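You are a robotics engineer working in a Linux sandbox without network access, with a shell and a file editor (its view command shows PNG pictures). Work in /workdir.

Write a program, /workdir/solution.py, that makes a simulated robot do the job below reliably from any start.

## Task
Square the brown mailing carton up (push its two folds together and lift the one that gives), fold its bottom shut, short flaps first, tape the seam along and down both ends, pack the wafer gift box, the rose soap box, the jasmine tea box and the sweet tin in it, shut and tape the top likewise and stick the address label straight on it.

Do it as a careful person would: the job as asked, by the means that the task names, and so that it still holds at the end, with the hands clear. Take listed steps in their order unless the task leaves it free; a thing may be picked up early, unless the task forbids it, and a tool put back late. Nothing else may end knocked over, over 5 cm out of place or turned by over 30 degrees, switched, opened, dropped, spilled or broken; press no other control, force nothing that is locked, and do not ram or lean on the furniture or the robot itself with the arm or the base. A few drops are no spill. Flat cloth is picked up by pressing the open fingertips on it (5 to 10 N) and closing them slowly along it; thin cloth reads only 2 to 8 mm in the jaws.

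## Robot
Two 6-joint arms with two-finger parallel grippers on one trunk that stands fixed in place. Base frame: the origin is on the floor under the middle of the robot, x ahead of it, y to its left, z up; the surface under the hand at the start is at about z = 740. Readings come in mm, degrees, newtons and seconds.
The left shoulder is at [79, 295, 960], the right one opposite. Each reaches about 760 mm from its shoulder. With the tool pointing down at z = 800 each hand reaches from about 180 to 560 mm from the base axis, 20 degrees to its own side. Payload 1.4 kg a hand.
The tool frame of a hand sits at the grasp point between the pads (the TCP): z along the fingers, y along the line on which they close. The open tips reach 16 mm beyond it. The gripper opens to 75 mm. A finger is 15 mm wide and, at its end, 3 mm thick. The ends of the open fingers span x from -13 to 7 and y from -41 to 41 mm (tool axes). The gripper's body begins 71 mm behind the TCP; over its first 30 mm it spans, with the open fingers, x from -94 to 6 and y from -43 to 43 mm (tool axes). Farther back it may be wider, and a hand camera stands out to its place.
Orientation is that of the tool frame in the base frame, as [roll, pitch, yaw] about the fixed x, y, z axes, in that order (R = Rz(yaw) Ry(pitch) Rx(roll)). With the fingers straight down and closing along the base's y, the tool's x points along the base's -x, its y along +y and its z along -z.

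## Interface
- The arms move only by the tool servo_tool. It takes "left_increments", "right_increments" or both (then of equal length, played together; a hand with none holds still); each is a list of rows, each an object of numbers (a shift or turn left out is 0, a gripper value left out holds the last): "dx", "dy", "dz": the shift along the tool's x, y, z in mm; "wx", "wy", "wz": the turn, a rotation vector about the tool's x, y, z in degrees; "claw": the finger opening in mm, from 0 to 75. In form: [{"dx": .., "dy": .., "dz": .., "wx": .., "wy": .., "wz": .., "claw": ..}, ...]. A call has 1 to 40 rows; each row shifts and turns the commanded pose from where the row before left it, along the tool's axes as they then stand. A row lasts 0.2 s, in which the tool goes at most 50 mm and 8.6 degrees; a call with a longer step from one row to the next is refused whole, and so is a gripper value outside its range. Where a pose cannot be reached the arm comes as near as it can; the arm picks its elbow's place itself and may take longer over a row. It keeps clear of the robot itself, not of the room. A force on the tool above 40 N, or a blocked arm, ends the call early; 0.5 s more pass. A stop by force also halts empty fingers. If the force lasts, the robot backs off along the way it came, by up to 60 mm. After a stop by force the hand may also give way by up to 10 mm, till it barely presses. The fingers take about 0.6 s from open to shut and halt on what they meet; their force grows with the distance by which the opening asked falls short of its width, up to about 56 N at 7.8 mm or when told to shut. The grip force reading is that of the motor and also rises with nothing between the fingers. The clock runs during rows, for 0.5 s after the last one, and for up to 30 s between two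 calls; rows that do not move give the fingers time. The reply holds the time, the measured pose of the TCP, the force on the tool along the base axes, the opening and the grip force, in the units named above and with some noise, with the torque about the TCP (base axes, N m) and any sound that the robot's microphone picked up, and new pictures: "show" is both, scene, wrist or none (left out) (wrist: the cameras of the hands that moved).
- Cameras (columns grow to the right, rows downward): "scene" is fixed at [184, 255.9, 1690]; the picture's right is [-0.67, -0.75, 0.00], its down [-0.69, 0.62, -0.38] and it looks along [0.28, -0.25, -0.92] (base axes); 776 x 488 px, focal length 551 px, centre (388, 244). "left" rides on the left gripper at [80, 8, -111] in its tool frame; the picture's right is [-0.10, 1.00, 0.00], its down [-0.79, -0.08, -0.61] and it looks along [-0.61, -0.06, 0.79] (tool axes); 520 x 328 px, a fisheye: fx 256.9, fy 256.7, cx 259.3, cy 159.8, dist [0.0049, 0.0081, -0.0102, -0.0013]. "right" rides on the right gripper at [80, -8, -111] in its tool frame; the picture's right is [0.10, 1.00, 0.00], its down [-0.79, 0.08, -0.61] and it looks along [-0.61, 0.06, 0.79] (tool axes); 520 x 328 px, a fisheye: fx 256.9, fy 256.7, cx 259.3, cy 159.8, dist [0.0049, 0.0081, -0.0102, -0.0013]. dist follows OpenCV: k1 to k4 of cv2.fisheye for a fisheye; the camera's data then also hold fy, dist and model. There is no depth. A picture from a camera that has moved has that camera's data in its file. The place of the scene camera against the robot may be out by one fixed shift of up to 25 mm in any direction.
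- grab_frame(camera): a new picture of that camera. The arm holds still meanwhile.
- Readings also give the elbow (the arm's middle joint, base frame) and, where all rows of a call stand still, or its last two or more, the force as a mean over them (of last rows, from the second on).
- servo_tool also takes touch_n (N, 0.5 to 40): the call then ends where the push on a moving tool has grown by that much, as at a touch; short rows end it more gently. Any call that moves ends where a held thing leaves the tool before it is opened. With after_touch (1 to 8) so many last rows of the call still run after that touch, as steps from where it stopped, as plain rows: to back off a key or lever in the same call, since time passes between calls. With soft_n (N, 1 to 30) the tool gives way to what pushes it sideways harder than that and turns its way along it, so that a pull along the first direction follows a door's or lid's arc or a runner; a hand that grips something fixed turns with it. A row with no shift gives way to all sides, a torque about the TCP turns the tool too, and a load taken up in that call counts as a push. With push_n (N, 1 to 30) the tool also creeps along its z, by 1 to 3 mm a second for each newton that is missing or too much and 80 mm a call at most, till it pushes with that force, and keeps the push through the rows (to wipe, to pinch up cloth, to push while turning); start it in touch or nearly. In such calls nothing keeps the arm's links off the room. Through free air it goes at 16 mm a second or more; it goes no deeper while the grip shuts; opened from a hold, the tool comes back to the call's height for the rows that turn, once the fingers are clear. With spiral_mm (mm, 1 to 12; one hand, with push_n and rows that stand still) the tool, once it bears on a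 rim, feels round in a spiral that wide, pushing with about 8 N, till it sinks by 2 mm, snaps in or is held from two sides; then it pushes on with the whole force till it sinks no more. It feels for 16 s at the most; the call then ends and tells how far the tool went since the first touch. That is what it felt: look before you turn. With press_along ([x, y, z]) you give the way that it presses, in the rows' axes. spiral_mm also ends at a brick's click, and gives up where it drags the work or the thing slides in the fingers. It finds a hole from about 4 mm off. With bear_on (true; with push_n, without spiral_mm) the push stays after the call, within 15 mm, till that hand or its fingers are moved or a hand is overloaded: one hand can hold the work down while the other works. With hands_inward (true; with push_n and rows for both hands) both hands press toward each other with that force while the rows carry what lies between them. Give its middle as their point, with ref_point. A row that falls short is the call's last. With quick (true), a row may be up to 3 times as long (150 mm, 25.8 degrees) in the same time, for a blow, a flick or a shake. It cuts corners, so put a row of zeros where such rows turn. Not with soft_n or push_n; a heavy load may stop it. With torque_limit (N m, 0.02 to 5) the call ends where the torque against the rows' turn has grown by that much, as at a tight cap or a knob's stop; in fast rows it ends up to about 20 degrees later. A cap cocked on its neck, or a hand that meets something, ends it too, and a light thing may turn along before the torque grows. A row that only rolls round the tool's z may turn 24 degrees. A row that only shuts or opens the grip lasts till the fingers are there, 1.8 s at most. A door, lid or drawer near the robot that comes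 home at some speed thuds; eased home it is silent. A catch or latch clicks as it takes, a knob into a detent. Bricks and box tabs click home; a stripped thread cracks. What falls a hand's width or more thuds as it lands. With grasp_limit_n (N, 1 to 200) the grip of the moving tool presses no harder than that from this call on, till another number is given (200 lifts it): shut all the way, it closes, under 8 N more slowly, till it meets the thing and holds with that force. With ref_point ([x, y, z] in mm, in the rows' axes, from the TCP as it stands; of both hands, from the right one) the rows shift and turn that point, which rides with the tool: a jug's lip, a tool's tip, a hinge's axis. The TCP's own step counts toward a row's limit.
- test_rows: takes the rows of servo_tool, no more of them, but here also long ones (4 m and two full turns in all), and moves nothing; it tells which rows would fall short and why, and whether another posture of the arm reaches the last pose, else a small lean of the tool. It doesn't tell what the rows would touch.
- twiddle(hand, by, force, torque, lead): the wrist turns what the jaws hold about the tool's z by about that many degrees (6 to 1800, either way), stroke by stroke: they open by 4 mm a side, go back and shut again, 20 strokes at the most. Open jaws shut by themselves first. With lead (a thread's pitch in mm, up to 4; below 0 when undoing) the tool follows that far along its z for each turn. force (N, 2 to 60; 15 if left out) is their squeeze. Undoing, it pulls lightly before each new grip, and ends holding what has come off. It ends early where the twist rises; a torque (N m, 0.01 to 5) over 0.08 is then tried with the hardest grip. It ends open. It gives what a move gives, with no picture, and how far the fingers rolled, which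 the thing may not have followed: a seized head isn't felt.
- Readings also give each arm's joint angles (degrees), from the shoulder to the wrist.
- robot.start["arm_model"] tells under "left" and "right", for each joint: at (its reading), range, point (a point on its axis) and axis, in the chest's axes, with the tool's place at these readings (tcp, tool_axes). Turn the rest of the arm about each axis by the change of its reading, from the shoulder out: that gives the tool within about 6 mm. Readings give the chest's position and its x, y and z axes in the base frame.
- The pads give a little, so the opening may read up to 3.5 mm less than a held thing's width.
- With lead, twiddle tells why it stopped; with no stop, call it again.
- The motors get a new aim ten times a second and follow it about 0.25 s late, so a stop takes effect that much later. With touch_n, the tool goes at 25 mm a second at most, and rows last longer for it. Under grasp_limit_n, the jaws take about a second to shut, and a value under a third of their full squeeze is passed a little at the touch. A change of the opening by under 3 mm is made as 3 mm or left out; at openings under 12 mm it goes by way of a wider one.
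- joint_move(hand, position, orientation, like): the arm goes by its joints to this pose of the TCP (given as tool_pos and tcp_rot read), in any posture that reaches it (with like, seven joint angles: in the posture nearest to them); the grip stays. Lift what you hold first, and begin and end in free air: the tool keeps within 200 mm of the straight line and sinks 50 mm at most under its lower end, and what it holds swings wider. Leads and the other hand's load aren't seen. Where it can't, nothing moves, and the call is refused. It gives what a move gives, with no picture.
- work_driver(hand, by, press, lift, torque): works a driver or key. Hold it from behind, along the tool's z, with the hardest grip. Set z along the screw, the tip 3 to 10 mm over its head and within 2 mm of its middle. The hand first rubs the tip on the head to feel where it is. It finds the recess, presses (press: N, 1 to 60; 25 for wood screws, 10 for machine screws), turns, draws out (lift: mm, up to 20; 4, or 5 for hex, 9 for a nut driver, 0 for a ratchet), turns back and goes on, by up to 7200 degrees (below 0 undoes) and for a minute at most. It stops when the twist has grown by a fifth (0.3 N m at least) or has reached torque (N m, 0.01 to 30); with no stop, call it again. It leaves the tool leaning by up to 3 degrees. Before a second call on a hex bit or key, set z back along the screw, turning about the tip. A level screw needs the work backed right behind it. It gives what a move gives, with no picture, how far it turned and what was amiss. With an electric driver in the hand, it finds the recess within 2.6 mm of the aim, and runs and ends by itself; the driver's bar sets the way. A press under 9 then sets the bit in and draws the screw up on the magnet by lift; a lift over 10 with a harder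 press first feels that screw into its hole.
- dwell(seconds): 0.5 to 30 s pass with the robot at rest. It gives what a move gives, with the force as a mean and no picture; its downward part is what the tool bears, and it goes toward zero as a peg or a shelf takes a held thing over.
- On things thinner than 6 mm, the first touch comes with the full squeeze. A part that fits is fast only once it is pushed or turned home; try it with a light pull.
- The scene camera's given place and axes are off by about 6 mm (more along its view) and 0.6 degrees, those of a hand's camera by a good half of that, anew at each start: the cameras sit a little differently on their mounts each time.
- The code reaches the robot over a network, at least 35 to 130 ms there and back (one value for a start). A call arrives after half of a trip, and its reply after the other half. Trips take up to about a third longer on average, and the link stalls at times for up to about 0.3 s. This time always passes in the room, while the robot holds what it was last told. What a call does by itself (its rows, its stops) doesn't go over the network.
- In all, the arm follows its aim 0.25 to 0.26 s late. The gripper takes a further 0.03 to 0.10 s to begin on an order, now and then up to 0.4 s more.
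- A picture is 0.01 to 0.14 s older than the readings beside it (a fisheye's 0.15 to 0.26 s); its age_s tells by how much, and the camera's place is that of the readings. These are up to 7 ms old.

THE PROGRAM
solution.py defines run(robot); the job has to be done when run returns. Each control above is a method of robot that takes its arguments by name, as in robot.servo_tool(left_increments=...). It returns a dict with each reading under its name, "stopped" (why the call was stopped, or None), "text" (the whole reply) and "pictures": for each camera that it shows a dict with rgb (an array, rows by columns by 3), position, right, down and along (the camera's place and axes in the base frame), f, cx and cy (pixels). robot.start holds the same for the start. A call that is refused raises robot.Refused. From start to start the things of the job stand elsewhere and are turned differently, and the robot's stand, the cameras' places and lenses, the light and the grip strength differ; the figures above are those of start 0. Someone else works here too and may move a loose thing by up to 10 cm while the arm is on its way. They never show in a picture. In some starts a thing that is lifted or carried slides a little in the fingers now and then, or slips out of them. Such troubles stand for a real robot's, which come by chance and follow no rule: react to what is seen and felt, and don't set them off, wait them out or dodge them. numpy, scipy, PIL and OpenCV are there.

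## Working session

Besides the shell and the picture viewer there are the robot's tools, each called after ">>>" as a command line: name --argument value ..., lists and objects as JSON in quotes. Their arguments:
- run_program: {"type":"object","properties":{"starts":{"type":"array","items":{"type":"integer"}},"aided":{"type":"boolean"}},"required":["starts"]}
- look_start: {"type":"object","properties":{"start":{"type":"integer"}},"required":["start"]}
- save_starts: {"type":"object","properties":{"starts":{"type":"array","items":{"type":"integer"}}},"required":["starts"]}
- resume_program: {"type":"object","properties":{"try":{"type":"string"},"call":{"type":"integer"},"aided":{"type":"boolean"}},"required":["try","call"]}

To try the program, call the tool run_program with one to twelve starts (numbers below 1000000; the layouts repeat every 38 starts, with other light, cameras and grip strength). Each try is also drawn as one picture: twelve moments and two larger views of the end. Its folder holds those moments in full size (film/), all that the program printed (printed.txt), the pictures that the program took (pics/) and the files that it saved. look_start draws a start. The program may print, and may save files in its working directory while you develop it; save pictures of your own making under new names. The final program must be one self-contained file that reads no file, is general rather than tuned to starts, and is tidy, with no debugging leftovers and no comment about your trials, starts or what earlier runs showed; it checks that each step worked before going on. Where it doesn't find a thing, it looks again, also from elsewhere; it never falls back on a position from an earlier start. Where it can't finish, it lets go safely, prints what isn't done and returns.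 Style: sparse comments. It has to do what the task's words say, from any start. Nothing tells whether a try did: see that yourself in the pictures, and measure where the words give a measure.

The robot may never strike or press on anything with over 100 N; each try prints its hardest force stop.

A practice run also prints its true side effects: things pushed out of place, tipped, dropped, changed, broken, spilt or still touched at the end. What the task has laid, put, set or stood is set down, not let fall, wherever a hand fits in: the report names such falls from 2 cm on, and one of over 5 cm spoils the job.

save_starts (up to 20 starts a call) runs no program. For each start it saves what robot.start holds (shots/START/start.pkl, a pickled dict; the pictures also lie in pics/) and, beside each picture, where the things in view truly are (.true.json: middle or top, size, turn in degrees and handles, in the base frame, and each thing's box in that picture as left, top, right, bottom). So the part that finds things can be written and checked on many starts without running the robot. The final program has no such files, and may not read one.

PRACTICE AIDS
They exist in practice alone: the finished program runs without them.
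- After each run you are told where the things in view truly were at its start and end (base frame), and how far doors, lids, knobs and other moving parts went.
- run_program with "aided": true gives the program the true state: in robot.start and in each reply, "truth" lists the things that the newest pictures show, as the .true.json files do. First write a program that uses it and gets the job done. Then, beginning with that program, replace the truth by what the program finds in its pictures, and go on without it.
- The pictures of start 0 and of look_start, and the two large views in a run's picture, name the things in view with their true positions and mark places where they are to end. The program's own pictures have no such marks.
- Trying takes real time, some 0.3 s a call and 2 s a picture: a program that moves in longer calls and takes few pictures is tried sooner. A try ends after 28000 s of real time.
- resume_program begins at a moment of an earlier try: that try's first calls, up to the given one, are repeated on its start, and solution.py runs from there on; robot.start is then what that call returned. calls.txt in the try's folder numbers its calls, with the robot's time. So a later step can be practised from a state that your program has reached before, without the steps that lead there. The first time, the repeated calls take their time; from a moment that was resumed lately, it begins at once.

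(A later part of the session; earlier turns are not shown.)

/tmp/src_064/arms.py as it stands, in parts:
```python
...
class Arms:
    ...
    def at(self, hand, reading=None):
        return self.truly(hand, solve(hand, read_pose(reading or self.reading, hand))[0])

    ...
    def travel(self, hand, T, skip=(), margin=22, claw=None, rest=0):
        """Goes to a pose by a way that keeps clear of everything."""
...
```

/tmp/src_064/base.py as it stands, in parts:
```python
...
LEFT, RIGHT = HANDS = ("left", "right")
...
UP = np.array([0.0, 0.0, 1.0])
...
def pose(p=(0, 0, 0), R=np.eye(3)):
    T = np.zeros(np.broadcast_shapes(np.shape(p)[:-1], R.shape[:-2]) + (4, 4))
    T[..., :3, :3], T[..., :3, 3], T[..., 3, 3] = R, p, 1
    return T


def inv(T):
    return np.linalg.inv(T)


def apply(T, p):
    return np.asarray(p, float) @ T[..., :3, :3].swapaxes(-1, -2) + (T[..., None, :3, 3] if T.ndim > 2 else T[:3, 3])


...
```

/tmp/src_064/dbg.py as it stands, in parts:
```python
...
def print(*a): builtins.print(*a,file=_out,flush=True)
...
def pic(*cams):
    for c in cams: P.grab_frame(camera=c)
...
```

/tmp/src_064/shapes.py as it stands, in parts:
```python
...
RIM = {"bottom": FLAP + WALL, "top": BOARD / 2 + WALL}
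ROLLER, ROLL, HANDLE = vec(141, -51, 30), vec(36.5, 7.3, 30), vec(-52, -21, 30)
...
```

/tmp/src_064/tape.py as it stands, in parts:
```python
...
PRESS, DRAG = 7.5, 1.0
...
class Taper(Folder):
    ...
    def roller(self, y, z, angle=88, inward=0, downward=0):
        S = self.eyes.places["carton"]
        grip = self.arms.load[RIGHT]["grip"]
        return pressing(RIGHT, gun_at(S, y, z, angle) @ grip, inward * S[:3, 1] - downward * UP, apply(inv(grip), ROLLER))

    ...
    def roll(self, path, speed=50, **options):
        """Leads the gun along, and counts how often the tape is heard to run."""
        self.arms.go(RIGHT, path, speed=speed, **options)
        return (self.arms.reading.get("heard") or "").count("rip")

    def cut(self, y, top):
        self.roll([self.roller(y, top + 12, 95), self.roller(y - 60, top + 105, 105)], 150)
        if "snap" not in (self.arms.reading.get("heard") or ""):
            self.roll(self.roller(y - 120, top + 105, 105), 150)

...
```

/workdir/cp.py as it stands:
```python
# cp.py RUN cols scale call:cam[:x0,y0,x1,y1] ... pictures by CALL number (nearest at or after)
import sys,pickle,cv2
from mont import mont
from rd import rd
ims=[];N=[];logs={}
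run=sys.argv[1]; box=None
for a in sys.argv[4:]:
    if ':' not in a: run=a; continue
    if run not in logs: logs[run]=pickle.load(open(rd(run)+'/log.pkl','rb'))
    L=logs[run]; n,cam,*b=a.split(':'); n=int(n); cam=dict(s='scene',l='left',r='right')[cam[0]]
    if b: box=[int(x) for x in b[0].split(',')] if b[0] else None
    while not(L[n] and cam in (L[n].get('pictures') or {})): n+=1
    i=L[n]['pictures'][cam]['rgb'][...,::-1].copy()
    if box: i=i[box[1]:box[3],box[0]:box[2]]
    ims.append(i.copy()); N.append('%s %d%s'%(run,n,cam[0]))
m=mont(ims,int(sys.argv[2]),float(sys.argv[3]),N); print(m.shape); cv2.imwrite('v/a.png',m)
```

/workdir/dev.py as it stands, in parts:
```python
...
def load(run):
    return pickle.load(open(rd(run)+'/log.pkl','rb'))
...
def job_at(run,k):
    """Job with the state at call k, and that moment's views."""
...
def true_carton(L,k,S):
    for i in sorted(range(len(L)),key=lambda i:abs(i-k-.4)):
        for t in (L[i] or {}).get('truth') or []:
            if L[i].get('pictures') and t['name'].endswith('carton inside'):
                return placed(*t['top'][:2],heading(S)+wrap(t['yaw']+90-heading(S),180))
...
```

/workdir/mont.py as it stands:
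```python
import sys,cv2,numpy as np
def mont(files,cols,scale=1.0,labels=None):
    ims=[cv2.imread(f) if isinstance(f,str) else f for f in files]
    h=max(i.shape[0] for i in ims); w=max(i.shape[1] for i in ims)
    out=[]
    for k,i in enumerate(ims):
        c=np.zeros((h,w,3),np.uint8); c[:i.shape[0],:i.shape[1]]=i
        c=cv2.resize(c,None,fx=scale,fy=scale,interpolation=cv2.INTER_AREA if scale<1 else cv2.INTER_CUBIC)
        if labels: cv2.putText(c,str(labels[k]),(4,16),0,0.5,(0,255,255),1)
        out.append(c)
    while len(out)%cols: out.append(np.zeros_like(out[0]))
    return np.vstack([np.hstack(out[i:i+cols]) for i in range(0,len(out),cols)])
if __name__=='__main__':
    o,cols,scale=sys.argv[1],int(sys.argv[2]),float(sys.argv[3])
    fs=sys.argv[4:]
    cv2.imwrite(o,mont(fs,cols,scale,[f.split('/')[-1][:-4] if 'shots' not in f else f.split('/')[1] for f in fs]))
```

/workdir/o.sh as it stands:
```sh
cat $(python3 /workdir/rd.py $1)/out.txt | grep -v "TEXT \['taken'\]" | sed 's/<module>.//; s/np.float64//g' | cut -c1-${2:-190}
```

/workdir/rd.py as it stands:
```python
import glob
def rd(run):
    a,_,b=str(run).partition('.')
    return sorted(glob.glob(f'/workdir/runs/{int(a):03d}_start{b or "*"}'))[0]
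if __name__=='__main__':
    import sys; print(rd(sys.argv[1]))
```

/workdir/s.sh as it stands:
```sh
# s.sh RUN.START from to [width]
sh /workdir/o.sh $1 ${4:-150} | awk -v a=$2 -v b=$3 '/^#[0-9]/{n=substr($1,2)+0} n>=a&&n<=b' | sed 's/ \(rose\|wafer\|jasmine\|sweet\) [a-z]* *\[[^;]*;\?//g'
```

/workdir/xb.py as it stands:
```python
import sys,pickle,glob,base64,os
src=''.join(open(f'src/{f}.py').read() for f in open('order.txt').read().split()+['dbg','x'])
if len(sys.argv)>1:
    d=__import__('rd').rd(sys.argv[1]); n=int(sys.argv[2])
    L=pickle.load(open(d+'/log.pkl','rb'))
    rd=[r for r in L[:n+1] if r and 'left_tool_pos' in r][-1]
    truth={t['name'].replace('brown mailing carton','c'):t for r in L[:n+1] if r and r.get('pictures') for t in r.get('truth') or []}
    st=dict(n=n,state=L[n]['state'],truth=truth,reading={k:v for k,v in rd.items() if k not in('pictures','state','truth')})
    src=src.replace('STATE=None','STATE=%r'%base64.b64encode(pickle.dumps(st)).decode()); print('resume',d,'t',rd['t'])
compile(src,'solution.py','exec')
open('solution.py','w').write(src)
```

View /workdir/v/a.png

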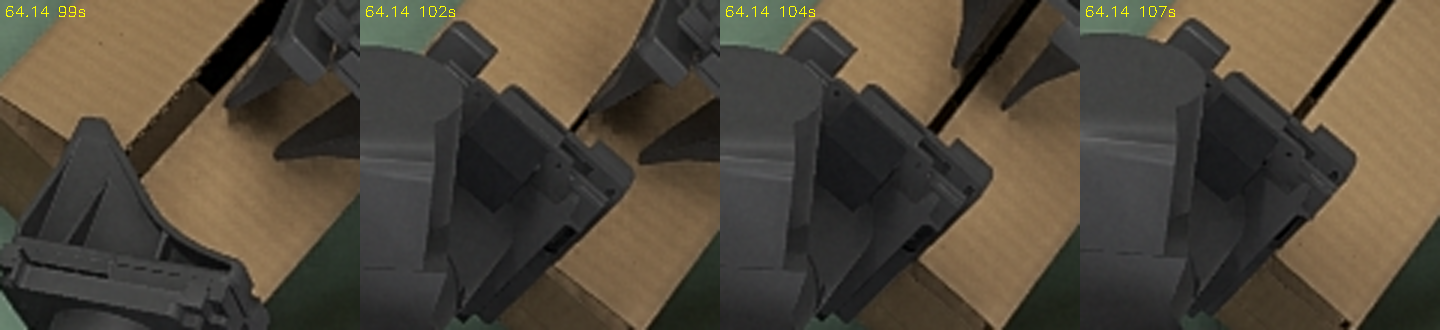

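```bash
cd /workdir && export OMP_NUM_THREADS=1 && grep -n "def gun_report" -A12 src/dbg.py; cat > /tmp/e.py <<'E'
from dev import *
import re
for d in sorted(glob.glob('runs/06[1-4]_start*')):
    run='%d.%s'%(int(d.split('/')[-1][:3]),d.split('start')[-1]); txt=open(d+'/out.txt').read(); L=load(run)
    for m in re.finditer(r'#(\d+) tack/travel',txt):
        k=int(m.group(1)); out=[]
        if k+2>=len(L): continue
        j,V=job_at(run,k); S=j.eyes.places['carton']; C=true_carton(L,k,S); ld=j.arms.load[RIGHT]
        if not ld: continue
        for i in (k,k+1,k+2):
            if 't' not in L[i]: break
            out+=[np.int_(np.round(apply(inv(C)@j.arms.at(RIGHT,L[i])@inv(ld['grip']),ROLLER)-UP*RIM[j.eyes.shapes['carton'].end])),(L[i].get('heard') or '').count('rip')]
        print(run,k,j.eyes.shapes['carton'].end[0],*out)
E
python3 - < /tmp/e.py
```

```text
96:def gun_report(j,r):
97-    ld=j.arms.load[RIGHT]
98-    if not ld or ld['name']!='gun' or 'carton' not in j.eyes.places: return
99-    S=j.eyes.places['carton']; G=j.arms.at(RIGHT,r if 'left_tool_pos' in r else None)@inv(ld['grip'])
100-    def d(G):
101-        L=inv(S)@G; h=-L[:3,0]
102-        return '%s a %.0f side %.0f twist %.0f'%(apply(L,ROLLER),atan(h[2],h[1]),np.degrees(np.arcsin(h[0])),np.degrees(np.arcsin(L[0,1])))
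103-    t=[t for t in r.get('truth') or [] if t['name']=='red tape gun' and r.get('pictures')]
104-    s=''
105-    if t:
106-        t=t[0]
107-        def res(w):
108-            R=turned(w)@G[:3,:3]
61.0 121 b [ 11 -96  63] 0 [ -2 -95  11] 1 [  0 -24  11] 2
61.1 111 b [ 11 -98  58] 0 [  6 -99  16] 1 [  8 -31  16] 2
61.1 495 t [ 10 -91  65] 0 [ -3 -90  11] 1 [ -8 -19  11] 2
61.18 110 b [  6 -97  63] 0 [   0 -100   13] 1 [ -2 -27  13] 2
61.18 540 t [  4 -99  61] 0 [ -3 -99  18] 0 [  3 -26  18] 0
61.18 574 t [   5 -126   62] 0 [  -3 -125   15] 1 [ -2 -54  15] 2
61.27 110 b [ 10 -93  64] 0 [  2 -96  15] 1 [  2 -24  15] 2
61.35 99 b [  5 -96  59] 0 [ -2 -99  14] 1 [  0 -30  14] 2
61.35 424 t [   0 -103   61] 0 [-28 -89  -4] 0 [-37 -34 -16] 0
61.35 464 t [  21 -104   63] 0 [  24 -104   21] 0 [ 18 -33  21] 0
61.35 497 t [  22 -108   61] 0 [  14 -106   15] 1 [  9 -36  15] 2
61.6 128 b [  5 -98  62] 0 [ -1 -96  12] 1 [ -2 -25  12] 0
61.6 161 b [   2 -101   63] 0 [  -9 -100   12] 1 [ -5 -29  12] 2
62.0 127 b [ 11 -95  64] 0 [ -2 -95  11] 1 [  1 -29  11] 2
62.18 134 b [ 65 -60  61] 0 [ -6 -73 -44] 0 [-21  -7 -48] 0
62.18 139 b [ 62 -61  60] 0 [-28 -75 -59] 0 [-41 -14 -62] 0
62.18 144 b [ 63 -61  60] 0 [-43 -77 -68] 0 [-54 -20 -69] 0
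62.27 116 b [ -98 -122   61] 0 [-169  -98  -43] 0 [-141  -39  -45] 0
62.27 121 b [ -99 -122   61] 0 [-187  -92  -56] 0 [-161  -39  -58] 0
62.27 126 b [-100 -121   62] 0 [-202  -88  -65] 0 [-178  -36  -69] 0
62.29 104 b [   3 -101   61] 0 [  -7 -103   12] 1 [ -3 -38  12] 2
62.29 454 t [   4 -103   61] 0 [  -6 -104   13] 1 [ -1 -38  13] 2
62.6 135 b [   7 -101   61] 0 [ -7 -99  11] 1 [ -2 -29  12] 2
62.9 116 b [ -78 -110   60] 0 [-147  -74  -42] 0 [-133   -8  -45] 0
62.9 121 b [ -68 -110   78] 0 [-164  -69  -55] 0 [-152  -10  -59] 0
62.9 126 b [-75 -83  63] 0 [-182  -67  -65] 0 [-183  -56  -66] 0
63.10 106 b [   9 -100   64] 0 [  -3 -101   11] 1 [  0 -32  11] 2
63.10 472 t [   4 -100   65] 0 [ -11 -101   12] 0 [ -6 -33  12] 0
63.10 477 t [   2 -100   63] 0 [ -10 -101   11] 0 [ -7 -37  11] 0
63.10 482 t [  2 -98  64] 0 [ -13 -101   10] 0 [ -7 -38  10] 0
63.10 529 t [ -12 -102   63] 0 [ -24 -104   11] 1 [-26 -35  11] 2
63.11 126 b [ 14 -94  61] 0 [  2 -95  11] 1 [  3 -29  11] 2
63.11 471 t [  7 -96  60] 0 [ -2 -98  11] 1 [  0 -33  11] 2
63.13 118 b [  3 -98  62] 0 [  -7 -100   10] 1 [ -6 -32  11] 2
63.13 476 t [   4 -102   63] 0 [ -11 -101   11] 1 [ -6 -33  11] 2
63.2 183 b [-19 -82  58] 0 [-27 -81  11] 0 [-20 -11  11] 0
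63.2 188 b [-17 -83  61] 0 [-31 -82  10] 0 [-22 -14  10] 0
63.2 193 b [-20 -82  62] 0 [-31 -81   9] 0 [-23 -16   9] 0
63.2 241 b [ 13 -94  58] 0 [  4 -93  12] 1 [  6 -24  12] 2
63.27 194 b [ 18 -89  61] 0 [  8 -91  12] 1 [  8 -22  13] 1
63.27 538 t [  8 -95  64] 0 [ -3 -95  13] 1 [  1 -28  14] 2
63.4 130 b [102 -80  62] 0 [ 28 -87 -43] 0 [ 26 -22 -46] 0
63.4 135 b [102 -81  60] 0 [  6 -87 -58] 0 [ 21 -33 -53] 0
63.4 140 b [100 -77  61] 0 [  4 -91 -60] 0 [ 20 -37 -57] 0
63.9 120 b [  5 -89  62] 0 [ -2 -89  15] 1 [  4 -21  15] 2
63.9 491 t [  9 -95  60] 0 [  0 -93  12] 1 [  5 -26  12] 2
64.14 115 b [ -1 -93  64] 0 [  1 -92  30] 0 [  6 -29  29] 0
64.14 120 b [ -1 -89  63] 0 [  4 -90  29] 0 [  8 -27  28] 0
64.14 125 b [ -1 -90  62] 0 [ -3 -89  27] 0 [  5 -32  27] 0
64.15 128 b [  8 -97  64] 0 [ -5 -95  11] 1 [  1 -29  11] 2
64.15 549 t [  6 -98  60] 0 [  1 -95  15] 1 [  6 -28  15] 2
64.16 110 b [  13 -102   60] 0 [   3 -104   13] 1 [  6 -39  13] 1
64.2 161 b [   6 -106   62] 0 [   0 -105   16] 1 [  1 -39  16] 2
64.2 524 t [  4 -97  64] 0 [  -6 -100   14] 1 [ -4 -35  14] 2
64.27 120 b [  8 -95  63] 0 [ -4 -96  11] 1 [ -2 -28  11] 2
64.27 480 t [  4 -97  65] 0 [ -8 -97  13] 1 [ -2 -30  13] 2
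64.4 132 b [ 10 -98  64] 0 [ -2 -99  11] 1 [  0 -32  11] 2
64.4 495 t [  5 -96  63] 0 [ -7 -97  11] 1 [ -3 -29  11] 2
64.7 121 b [   6 -103   64] 0 [ -10 -103   10] 0 [ -6 -35  10] 0
64.7 126 b [   4 -100   63] 0 [  -9 -102    9] 0 [ -6 -38   9] 0
64.7 131 b [   4 -100   62] 0 [ -11 -101    8] 0 [ -7 -43   8] 0
64.7 184 b [ 10 -99  64] 0 [   3 -100   12] 1 [  2 -32  12] 2
```

```bash
cd /workdir && export OMP_NUM_THREADS=1 && cp src/x.py /tmp/x_steps.py && cat > src/x.py <<'E'

def main(j):
    arms=j.arms; top=RIM['bottom']+14; S=j.eyes.places['carton']
    for dx,a in ((0,88),(6,88),(12,88),(20,88),(0,80),(0,96),(-12,88)):
        j.eyes.places['carton']=S@pose((dx,0,0))
        arms.travel(RIGHT, j.roller(-97, top + 45,a))
        runs = j.roll([j.roller(-97, top + 5,a), j.roller(-97, top, a, 0, 8)], rest=1)
        pic('scene','left')
        runs += j.roll([j.roller(y, top, a, DRAG, 8) for y in (-80, -55, -30)])
        print('TRY',dx,a,runs)
        j.cut(-30, top)
        if runs>=2: break
E
python3 xb.py 64.7 121
```

```text
resume /workdir/runs/064_start7 t 244.8
```

>>> resume_program --try "064_start7" --call 121 --aided true

```text
start 7: the program ran to its end; ended at 267 s after 13 calls; force stops 0; side effects: parcel back bottom is still touched; parcel front bottom is still touched; pc gun is still touched; picture: runs/065_start7/film.png
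truly, at the start (base frame, mm): wafer gift box middle [737.0, 199.0, 757.0], turned -147.0 degrees; brown mailing carton inside top [350.0, -40.0, 818.0], turned -98.0 degrees; rose soap box middle [740.0, 75.0, 755.0], turned 64.0 degrees; jasmine tea box middle [661.0, 4.0, 759.0], turned -11.0 degrees; sweet tin middle [584.0, -119.0, 757.0], turned -170.0 degrees; address label middle [375.0, 191.0, 815.0], turned -119.0 degrees; brown mailing carton back bottom flap middle [285.0, -182.0, 751.0], turned to 0.0 degrees (shut 90.0, open 0.0); brown mailing carton back wall middle [372.0, -195.0, 751.0], turned to 178.0 degrees (shut 90.0, open 0.0); brown mailing carton front bottom flap middle [306.0, -34.0, 742.0], turned to 0.0 degrees (shut 90.0, open 0.0); brown mailing carton left bottom flap middle [314.0, -4.0, 748.0], turned to 0.0 degrees (shut 90.0, open 0.0); brown mailing carton left wall middle [398.0, -16.0, 748.0], turned to 2.0 degrees (shut 90.0, open 0.0); brown mailing carton back top flap middle [460.0, -207.0, 751.0], turned to 0.0 degrees (shut 90.0, open 0.0); brown mailing carton front top flap middle [482.0, -59.0, 742.0], turned to 0.0 degrees (shut 90.0, open 0.0); brown mailing carton left top flap middle [482.0, -29.0, 748.0], turned to 0.0 degrees (shut 90.0, open 0.0); label feeder middle [398.0, 178.0, 777.0], turned -119.0 degrees; red tape gun middle [395.0, -455.0, 769.0], turned -5.0 degrees
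truly, at the end (base frame, mm): brown mailing carton middle [336.0, -83.0, 866.0], turned -69.0 degrees; wafer gift box middle [737.0, 199.0, 757.0], turned -147.0 degrees; brown mailing carton inside top [408.0, -56.0, 911.0], turned -69.0 degrees; rose soap box middle [740.0, 75.0, 755.0], turned 64.0 degrees; jasmine tea box middle [661.0, 4.0, 759.0], turned -11.0 degrees; sweet tin middle [584.0, -119.0, 757.0], turned -170.0 degrees; address label middle [375.0, 191.0, 815.0], turned -119.0 degrees; brown mailing carton left bottom flap middle [383.0, 6.0, 913.0], turned to 90.2 degrees (shut 90.0, open 0.0); brown mailing carton left wall middle [371.0, 42.0, 866.0], turned to 88.1 degrees (shut 90.0, open 0.0); red tape gun middle [470.0, -221.0, 1166.0], turned 108.0 degrees; brown mailing carton front bottom flap middle [372.0, -69.0, 917.0], turned to 90.3 degrees (shut 90.0, open 0.0); brown mailing carton back bottom flap middle [446.0, -46.0, 917.0], turned to 90.3 degrees (shut 90.0, open 0.0); brown mailing carton back wall middle [481.0, -33.0, 866.0], turned to 91.9 degrees (shut 90.0, open 0.0); brown mailing carton left top flap middle [371.0, 41.0, 782.0], turned to 1.2 degrees (shut 90.0, open 0.0); brown mailing carton right bottom flap middle [434.0, -122.0, 913.0], turned to 90.3 degrees (shut 90.0, open 0.0); brown mailing carton front top flap middle [336.0, -83.0, 778.0], turned to 0.3 degrees (shut 90.0, open 0.0)
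truly, parts that move: brown mailing carton back bottom flap turns from 90 (shut) to 0 (open) degrees: 0 at the start, -19.6 to 90.3 on the way, 90.3 at the end; brown mailing carton back wall turns from 90 (shut) to 0 (open) degrees: 178 at the start, 45 to 178 on the way, 91.9 at the end; brown mailing carton front bottom flap turns from 90 (shut) to 0 (open) degrees: 0 at the start, -0.8 to 90.3 on the way, 90.3 at the end; brown mailing carton left bottom flap turns from 90 (shut) to 0 (open) degrees: 0 at the start, -0.1 to 144.2 on the way, 90.2 at the end; brown mailing carton left wall turns from 90 (shut) to 0 (open) degrees: 2 at the start, 2 to 135 on the way, 88.1 at the end; brown mailing carton back top flap turns from 90 (shut) to 0 (open) degrees: 0 at the start, -1.6 to 1.2 on the way, 1.2 at the end; brown mailing carton front top flap turns from 90 (shut) to 0 (open) degrees: 0 at the start, 0 to 3.1 on the way, 0.3 at the end; brown mailing carton left top flap turns from 90 (shut) to 0 (open) degrees: 0 at the start, 0 to 4.3 on the way, 1.2 at the end
```

```bash
cd /workdir && sh o.sh 65.7 170 | grep -v "^    T"; python3 cp.py 65.7 2 1 124:scene:250,50,770,378 125:left:0,0,520,328 131:scene:250,50,770,378 132:left:0,0,520,328
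```

```text
#122 travel r t 247.3 [ 458 -172 1176] e [7 2 6] F [-0.3  1.3 -3.7] op 21.8
      gun [   6.9 -100.3  239.8] a 88 side -1 twist -0 
#123 roll r t 250.8 [ 450 -171 1123] e [23 12 65] F [0.3 0.3 4.6] op 21.8
      gun [ -8.1 -96.6 187.3] a 88 side 1 twist 0 
      gun [ -8.1 -96.6 187.3] a 88 side 1 twist 0 | true [-17.9 -90.7 191.5] a 88 side 2 twist 2
      gun [ -8.1 -96.6 187.3] a 88 side 1 twist 0 | true [-17.9 -90.7 191.5] a 88 side 2 twist 2
#126 roll r t 253.5 [ 426 -108 1123] e [23 10 64] F [-0.2 -2.7  3.2] op 21.8
      gun [ -6.8 -29.3 187.1] a 88 side 1 twist 0 
TRY 0 88 0
#127 cut/roll r t 255.9 [ 471 -218 1222] e [3 1 7] F [-1.4  0.8 -7.1] op 21.8
      gun [  3.4 -90.1 300.7] a 105 side -1 twist 0 
#128 cut/roll r t 257.2 [ 492 -275 1221] e [3 0 6] F [-4.1  1.5 -8.3] op 21.8
      gun [   1.6 -148.5  300.4] a 105 side -1 twist 0 
#129 travel r t 258.6 [ 461 -166 1177] e [4 5 6] F [ 3.   1.3 -1.4] op 21.8
      gun [  4.2 -93.8 240.7] a 89 side -1 twist 0 
#130 roll r t 262.0 [ 454 -169 1123] e [21 12 66] F [-1.7 -1.6  0.5] op 21.8
  TEXT ['heard: rip']
      gun [ -8.8 -95.3 187.1] a 88 side 1 twist 0 
      gun [ -8.8 -95.3 187.1] a 88 side 1 twist 0 | true [-15.8 -89.7 191.5] a 88 side 1 twist -1
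      gun [ -8.8 -95.3 187.1] a 88 side 1 twist 0 | true [-15.8 -89.7 191.5] a 88 side 1 twist -1
#133 roll r t 264.6 [ 431 -105 1123] e [22 11 64] F [-0.3 -2.3  1.6] op 21.8
  TEXT ['heard: rip, rip']
      gun [ -7.6 -28.3 187. ] a 88 side 1 twist 0 
TRY 6 88 3
#134 cut/roll r t 267.0 [ 476 -216 1222] e [3 2 7] F [-2.6  0.7 -6.8] op 21.8
  TEXT ['heard: snap']
      gun [  3.  -90.4 300. ] a 105 side -1 twist 0 
=== end at call 134
(656, 1040, 3)
```

View /workdir/v/a.png

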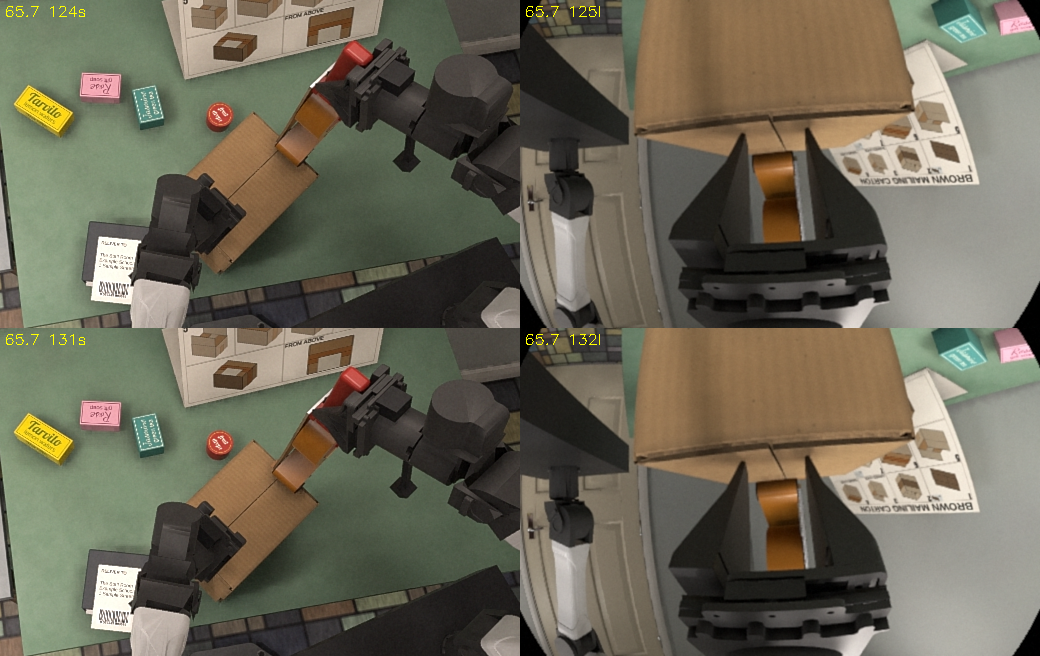

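```bash
cd /workdir && cp /tmp/x_steps.py src/x.py; for d in runs/06[1-4]_start*; do echo "$d $(grep '| true' $d/out.txt | awk '{gsub(/\[/," ");gsub(/\]/," "); if ($6>80 && $6<96 && $4<200) printf "(%s z%d true %s s%s) ", $2,$4,$13,$19}')"; done | cut -c6-200
```

```text
061_start0 (0.3 z193 true -6. s-1) (-5.5 z188 true -8.3 s0) 
061_start1 (0.8 z194 true 2.6 s-1) (-3.3 z194 true -0.3 s-1) (-4. z114 true -12.8 s-0) (-1.8 z116 true -10.6 s-0) 
061_start18 (-1.8 z190 true -2.1 s-0) (-4.5 z190 true -2.8 s-0) (-0.1 z118 true -2. s-0) (-0.2 z117 true -1.3 s-0) (0.7 z116 true -1.8 s-0) (-1.1 z116 true -1.5 s-0) (-1.7 z116 true -2.7 s0) 
061_start27 (-1.4 z192 true 2.2 s-1) (-1.7 z194 true -2.1 s-1) 
061_start35 (-2.1 z192 true -2.2 s-0) (-5.8 z193 true -5.6 s0) (-0.1 z118 true 1. s-0) (-2.1 z119 true -4.9 s-0) 
061_start6 (-4.3 z189 true -1.3 s-0) (-2.2 z192 true 11.5 s-4) 
062_start0 (-6. z188 true -11.9 s-0) (-6.6 z190 true 2.7 s-4) 
062_start18 
062_start27 
062_start29 (-4.2 z190 true 3. s-1) (-7. z189 true -5.2 s-0) (-3.3 z116 true -4.6 s-1) (-4.4 z115 true -7.8 s-0) 
062_start6 (-1.7 z189 true 3.9 s-1) (-6.1 z190 true -0.9 s-1) 
062_start9 
063_start10 (-3.8 z188 true 0.4 s-1) (-6. z190 true -5.9 s-1) (-4.7 z114 true -6.6 s-0) (-5.9 z116 true -6.5 s-1) 
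063_start11 (-5.3 z188 true -7.1 s0) (-2.8 z190 true -3.2 s0) (-0.7 z114 true -7.5 s-0) (-0.8 z117 true -7.1 s-0) 
063_start13 (-2.9 z188 true 3.8 s0) (-9.2 z187 true -3.6 s1) (-5.5 z114 true 0.1 s0) (-7.7 z116 true -8.6 s-0) 
063_start2 (-2.5 z194 true -2.2 s-0) (-3.3 z188 true 0.4 s0) (-4. z188 true 0.8 s0) (-6.5 z187 true -2.2 s0) (-8.2 z189 true -7.8 s0) (-12.1 z188 true -11.6 s1) 
063_start27 (-2.2 z190 true -10.5 s-0) (-4.4 z189 true -8.5 s-0) (-1.6 z117 true -5.4 s-1) 
063_start4 
063_start8 
063_start9 (-0.2 z192 true -4.1 s-1) (-1.5 z191 true -4.6 s-1) (2.4 z115 true 2.2 s-2) (-1. z116 true -5.4 s-1) 
064_start14 
064_start15 (-5.2 z188 true -8.6 s-0) (-1.8 z193 true -10. s-1) (3.6 z118 true 3.5 s-2) (2.5 z118 true 3.3 s-2) 
064_start16 (-4.9 z190 true -6.1 s0) (0.5 z191 true -0.7 s-1) 
064_start2 (-0.5 z194 true 2.8 s-1) (-5.7 z190 true -6.3 s1) (-6.5 z116 true -4.7 s0) 
064_start27 (-3.5 z189 true -7.2 s-1) (-4.6 z188 true -2.5 s-1) (-2.4 z116 true -5.1 s-1) (-4.5 z116 true -7.1 s-1) 
064_start4 (-6.2 z188 true -4.2 s0) (-8.1 z191 true -9.1 s-0) (-7.2 z114 true -10. s-0) (-4.7 z118 true -6.6 s-1) 
064_start7 (-1.9 z189 true -6.6 s0) (-6.7 z188 true -14.2 s1) 
064_start8 
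```

```bash
cd /workdir && for d in runs/06[34]_start*; do echo "$d $(grep -A4 'tape/both r' $d/out.txt | grep '  gun \[' | awk '{gsub(/\[/," ");gsub(/\]/," "); printf "%d ", $2}')"; done | cut -c6-200; sh s.sh 64.16 222 275 190 | grep -v "^    T"
```

```text
063_start10 0 -3 2 -3 3 2 4 -6 2 0 0 -4 2 0 0 -5 
063_start11 0 -5 0 -5 1 -1 2 -2 1 -1 2 0 2 0 2 0 
063_start13 3 -1 3 -2 4 3 5 -9 3 -3 1 -5 0 -2 0 -7 
063_start2 1 -5 0 0 -5 0 -3 1 -5 -1 -4 0 -6 0 -6 -1 -7 -3 -8 0 -2 0 -12 
063_start27 4 -1 3 -2 4 1 2 -4 3 0 3 -1 
063_start4 
063_start8 
063_start9 3 -1 3 0 5 1 5 -1 7 2 4 2 6 3 5 -1 
064_start14 
064_start15 6 0 2 -5 3 0 3 -1 3 1 2 3 6 0 2 2 
064_start16 0 -2 1 2 -1 2 0 
064_start2 0 -3 1 0 4 0 2 -5 0 -4 0 -6 
064_start27 3 0 3 -3 4 -1 2 -4 2 -2 0 -2 7 3 3 -4 
064_start4 1 -3 1 -6 3 -1 0 -8 1 -2 -1 -7 1 -1 0 -4 
064_start7 1 -3 2 -1 3 -1 3 -6 
064_start8 
#223 bring/pick l t 433.1 [478 178 816] e [-7  2  1] F [-0.5 -0.1 -0.3] op 75.0
#224 pick/settle l t 434.4 [477 178 774] e [-7  2  1] F [ 0.4 -0.4  0.8] op 75.0
#225 pick/settle l t 435.4 [476 178 769] e [-8  3  1] F [ 0.3 -0.1  0.9] op 75.0
#226 pick/grip l t 437.6 [476 179 767] e [-8  4  0] F [ 0.4 -0.1  0.4] op 49.2
#227 bring/pick l t 439.0 [478 179 826] e [-6  3 -7] F [-1.3  0.2 -1.6] op 49.2
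#228 put/travel l t 446.5 [ 312 -195  829] e [ 8  9 -3] F [-3.9  7.5 -0.5] op 49.2
#229 put/settle l t 447.9 [ 311 -195  788] e [7 9 1] F [ 2.1 -3.2 -0.4] op 49.2
#230 bring/put l t 449.2 [ 310 -193  769] e [ 6 11 -3] F [-3.4  6.7  0.4] op 49.2
#231 put/grip l t 451.0 [ 310 -193  770] e [ 6 11 -2] F [-0.3  1.   0.1] op 75.0
#232 bring/put l t 452.2 [ 311 -194  833] e [  7  10 -10] F [-0.1  0.4 -2.1] op 75.0
   wafer gift box [(75, 0.71, 85, 0), (74, 0.7, 85, 0)] [ 312 -208] -45 []
#236 park/travel l t 458.8 [302 420 980] e [12  0 -5] F [ 1.   0.7 -0.1] op 75.0
   carton [(1030, 0.91, 155, 0)] [415 -54] 32 [ 0 -3  0  0  0]
   chose reach into the carton 9.6 [[[ -0.5   0.8  -0.1 407.5]
  [  0.8   0.5   0.4 -36.5]
  [  0.4   0.1  -0.9 979.3]
  [  0.    0.    (1, 0.0s)
#240 pick/travel r t 461.4 [ 306 -220  850] e [-15  -3   5] F [-0.2  0.5  0.6] op 74.6
   wafer gift box [(50, 0.56, 98, 0), (41, 0.47, 100, 0), (39, 0.45, 99, 0)] [ 318 -208] -42 []
#243 pack/pick r t 462.9 [ 311 -219  820] e [-15  -3   4] F [-3.3 -0.1 -0.1] op 74.6
#244 pick/settle r t 464.2 [ 309 -215  778] e [-17   1   3] F [ 0.5 -0.2  1.3] op 74.6
#245 pick/grip r t 466.4 [ 309 -215  777] e [-17   1   2] F [ 0.6  0.  -0.1] op 49.4
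#246 pack/pick r t 467.7 [ 310 -216  833] e [-16   0  -1] F [ 0.   0.2 -0.6] op 49.4
#247 pack/travel r t 474.2 [405 -38 978] e [-2 -1 -1] F [-5.  -1.6 -2.8] op 49.4
#248 steps/pack r t 477.0 [408 -12 830] e [-7 -4  4] F [ 0.2 -0.7  0.1] op 49.3
#249 steps/pack r t 478.6 [403 -12 791] e [-10  -3   2] F [-0.5 -0.3 -0.4] op 49.3
   at [25.8 38.9 54.1] for [23.  39.1 49.1]
#252 pack/grip r t 479.9 [403 -13 789] e [-10  -4   0] F [ 0.9 -0.1  0.2] op 57.3
#253 steps/pack r t 482.9 [402 -39 974] e [-5 -2 -5] F [-5.  -1.8 -2.4] op 57.3
=== 7 pack ['wafer gift box'] round at call 253
#254 park/travel r t 485.7 [ 294 -423  977] e [ 4 -3 -8] F [ 2.1 -1.9  0.3] op 75.0
   gun [(251, 0.87, 45, 0)] [ 466 -372] 46 []
   rose soap box [(79, 0.86, 82, 0)] [606 -61] 12 []
   jasmine tea box [(49, 1.0, 24, 0)] [595 114] -81 []
  
   feeder [(254, 0.87, 89, 0)] [315 262] -1 []
   carton [(1066, 0.92, 151, 0)] [415 -54] 32 [ 0 -3  0  0  0]
   inside wafer gift box None 1.0
=== 7 pack ['wafer gift box'] done at call 257 (no readings)
   gun [(251, 0.87, 45, 0)] [ 466 -372] 46 []
   rose soap box [(79, 0.86, 82, 0)] [606 -61] 12 []
   jasmine tea box [(49, 1.0, 24, 0)] [595 114] -81 []
  
   feeder [(254, 0.88, 89, 0)] [315 262] -1 []
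   rose soap box [(79, 0.86, 82, 0)] [606 -61] 12 []
   shift rose soap box right  cost 3.3 [606 -61] 12 -> [ 345 -245] 59 z [ 0.4  0.  -0.9]
#258 pick/travel r t 493.6 [576 -68 838] e [-5 -1 -1] F [-3.  -2.  -0.9] op 75.0
   rose soap box [(10, 0.0, -13, 0), (0, 0.0, -6, 0), (0, 0.0, -8, 0)] [606 -61] 10 []
#261 park/travel r t 497.5 [ 296 -425  977] e [ 6 -5 -8] F [ 1.6 -2.1  1. ] op 75.0
   rose soap box [(78, 0.85, 81, 0)] [606 -61] 12 []
#265 pick/travel r t 501.2 [575 -72 835] e [-5 -5 -3] F [ 2.5  1.  -0.2] op 75.0
#266 bring/pick r t 502.2 [578 -71 811] e [-2 -4  1] F [6.6 3.7 1.7] op 75.0
#267 pick/settle r t 503.6 [598 -61 806] e [18  6 37] F [1.5 1.1 6.2] op 75.0
#268 pick/settle r t 504.6 [598 -64 807] e [25 11 46] F [2.4 1.9 9.9] op 75.0
#269 pick/settle r t 505.5 [594 -67 809] e [29 15 57] F [ 2.4  1.7 11.6] op 75.0
#270 pick/grip r t 506.2 [594 -67 809] e [29 15 56] F [ 1.4  2.1 11.1] op 75.0
#271 bring/pick r t 508.0 [580 -73 833] e [-1 -6 -5] F [-7.9 -3.8 -0.5] op 75.0
   rose soap box [(7, 0.0, -22, 0), (0, 0.0, -6, 0), (0, 0.0, -7, 0)] [606 -61] 10 []
#274 park/travel r t 511.9 [ 298 -422  979] e [ 8 -2 -6] F [1.5 0.6 0.9] op 75.0
   rose soap box [(77, 0.85, 77, 0)] [606 -61] 13 []
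   shift rose soap box right  cost 3.3 [606 -61] 13 -> [ 345 -245] 59 z [ 0.4  0.  -0.9]
```

```bash
cd /workdir && export OMP_NUM_THREADS=1; sh s.sh 64.16 0 6 170 | grep -v "^    T\|^#"; python3 cp.py 64.16 3 0.7 5:scene 259:scene 260:right 1:left 1:right 2:right
```

```text
   flat carton [(142, 0.77, 58, 0)] [409 -18] 6 []
   flat carton [(1228, 0.91, 382, 0)] [403 -42] 5 []
   feeder [(620, 0.89, 219, 0)] [314 266] -2 []
   leaflet [(693, 0.82, 275, 0)] [807 -64] 1 []
   gun [(673, 0.82, 222, 0)] [ 490 -424] 8 []
   wafer gift box [(441, 0.97, 320, 0)] [488 169] -56 []
   rose soap box [(410, 0.94, 399, 0)] [605 -63] 11 []
   jasmine tea box [(372, 0.96, 327, 0)] [596 114] -81 []
  
=== 0 survey [] done at call 5 (no readings)
   flat carton [(525, 0.9, 161, 0)] [404 -40] 6 []
=== 1 make_room [] done at call 9 (no readings)
   chose get at the folds -0.3 {'left': (-30, 22, 0), 'right': (-30, 16, 0)} (5, 0.1s)
      ease left 21: spare 57 at 2 [-29  42 111   0 120 -41]; wafer gift box 41 at [0 9]; other 999
      ease right 0: spare 21 at 2 [ -5  32  89  66  52 -14]; gun 1 at [ 0 17]; other 999
(684, 1629, 3)
```

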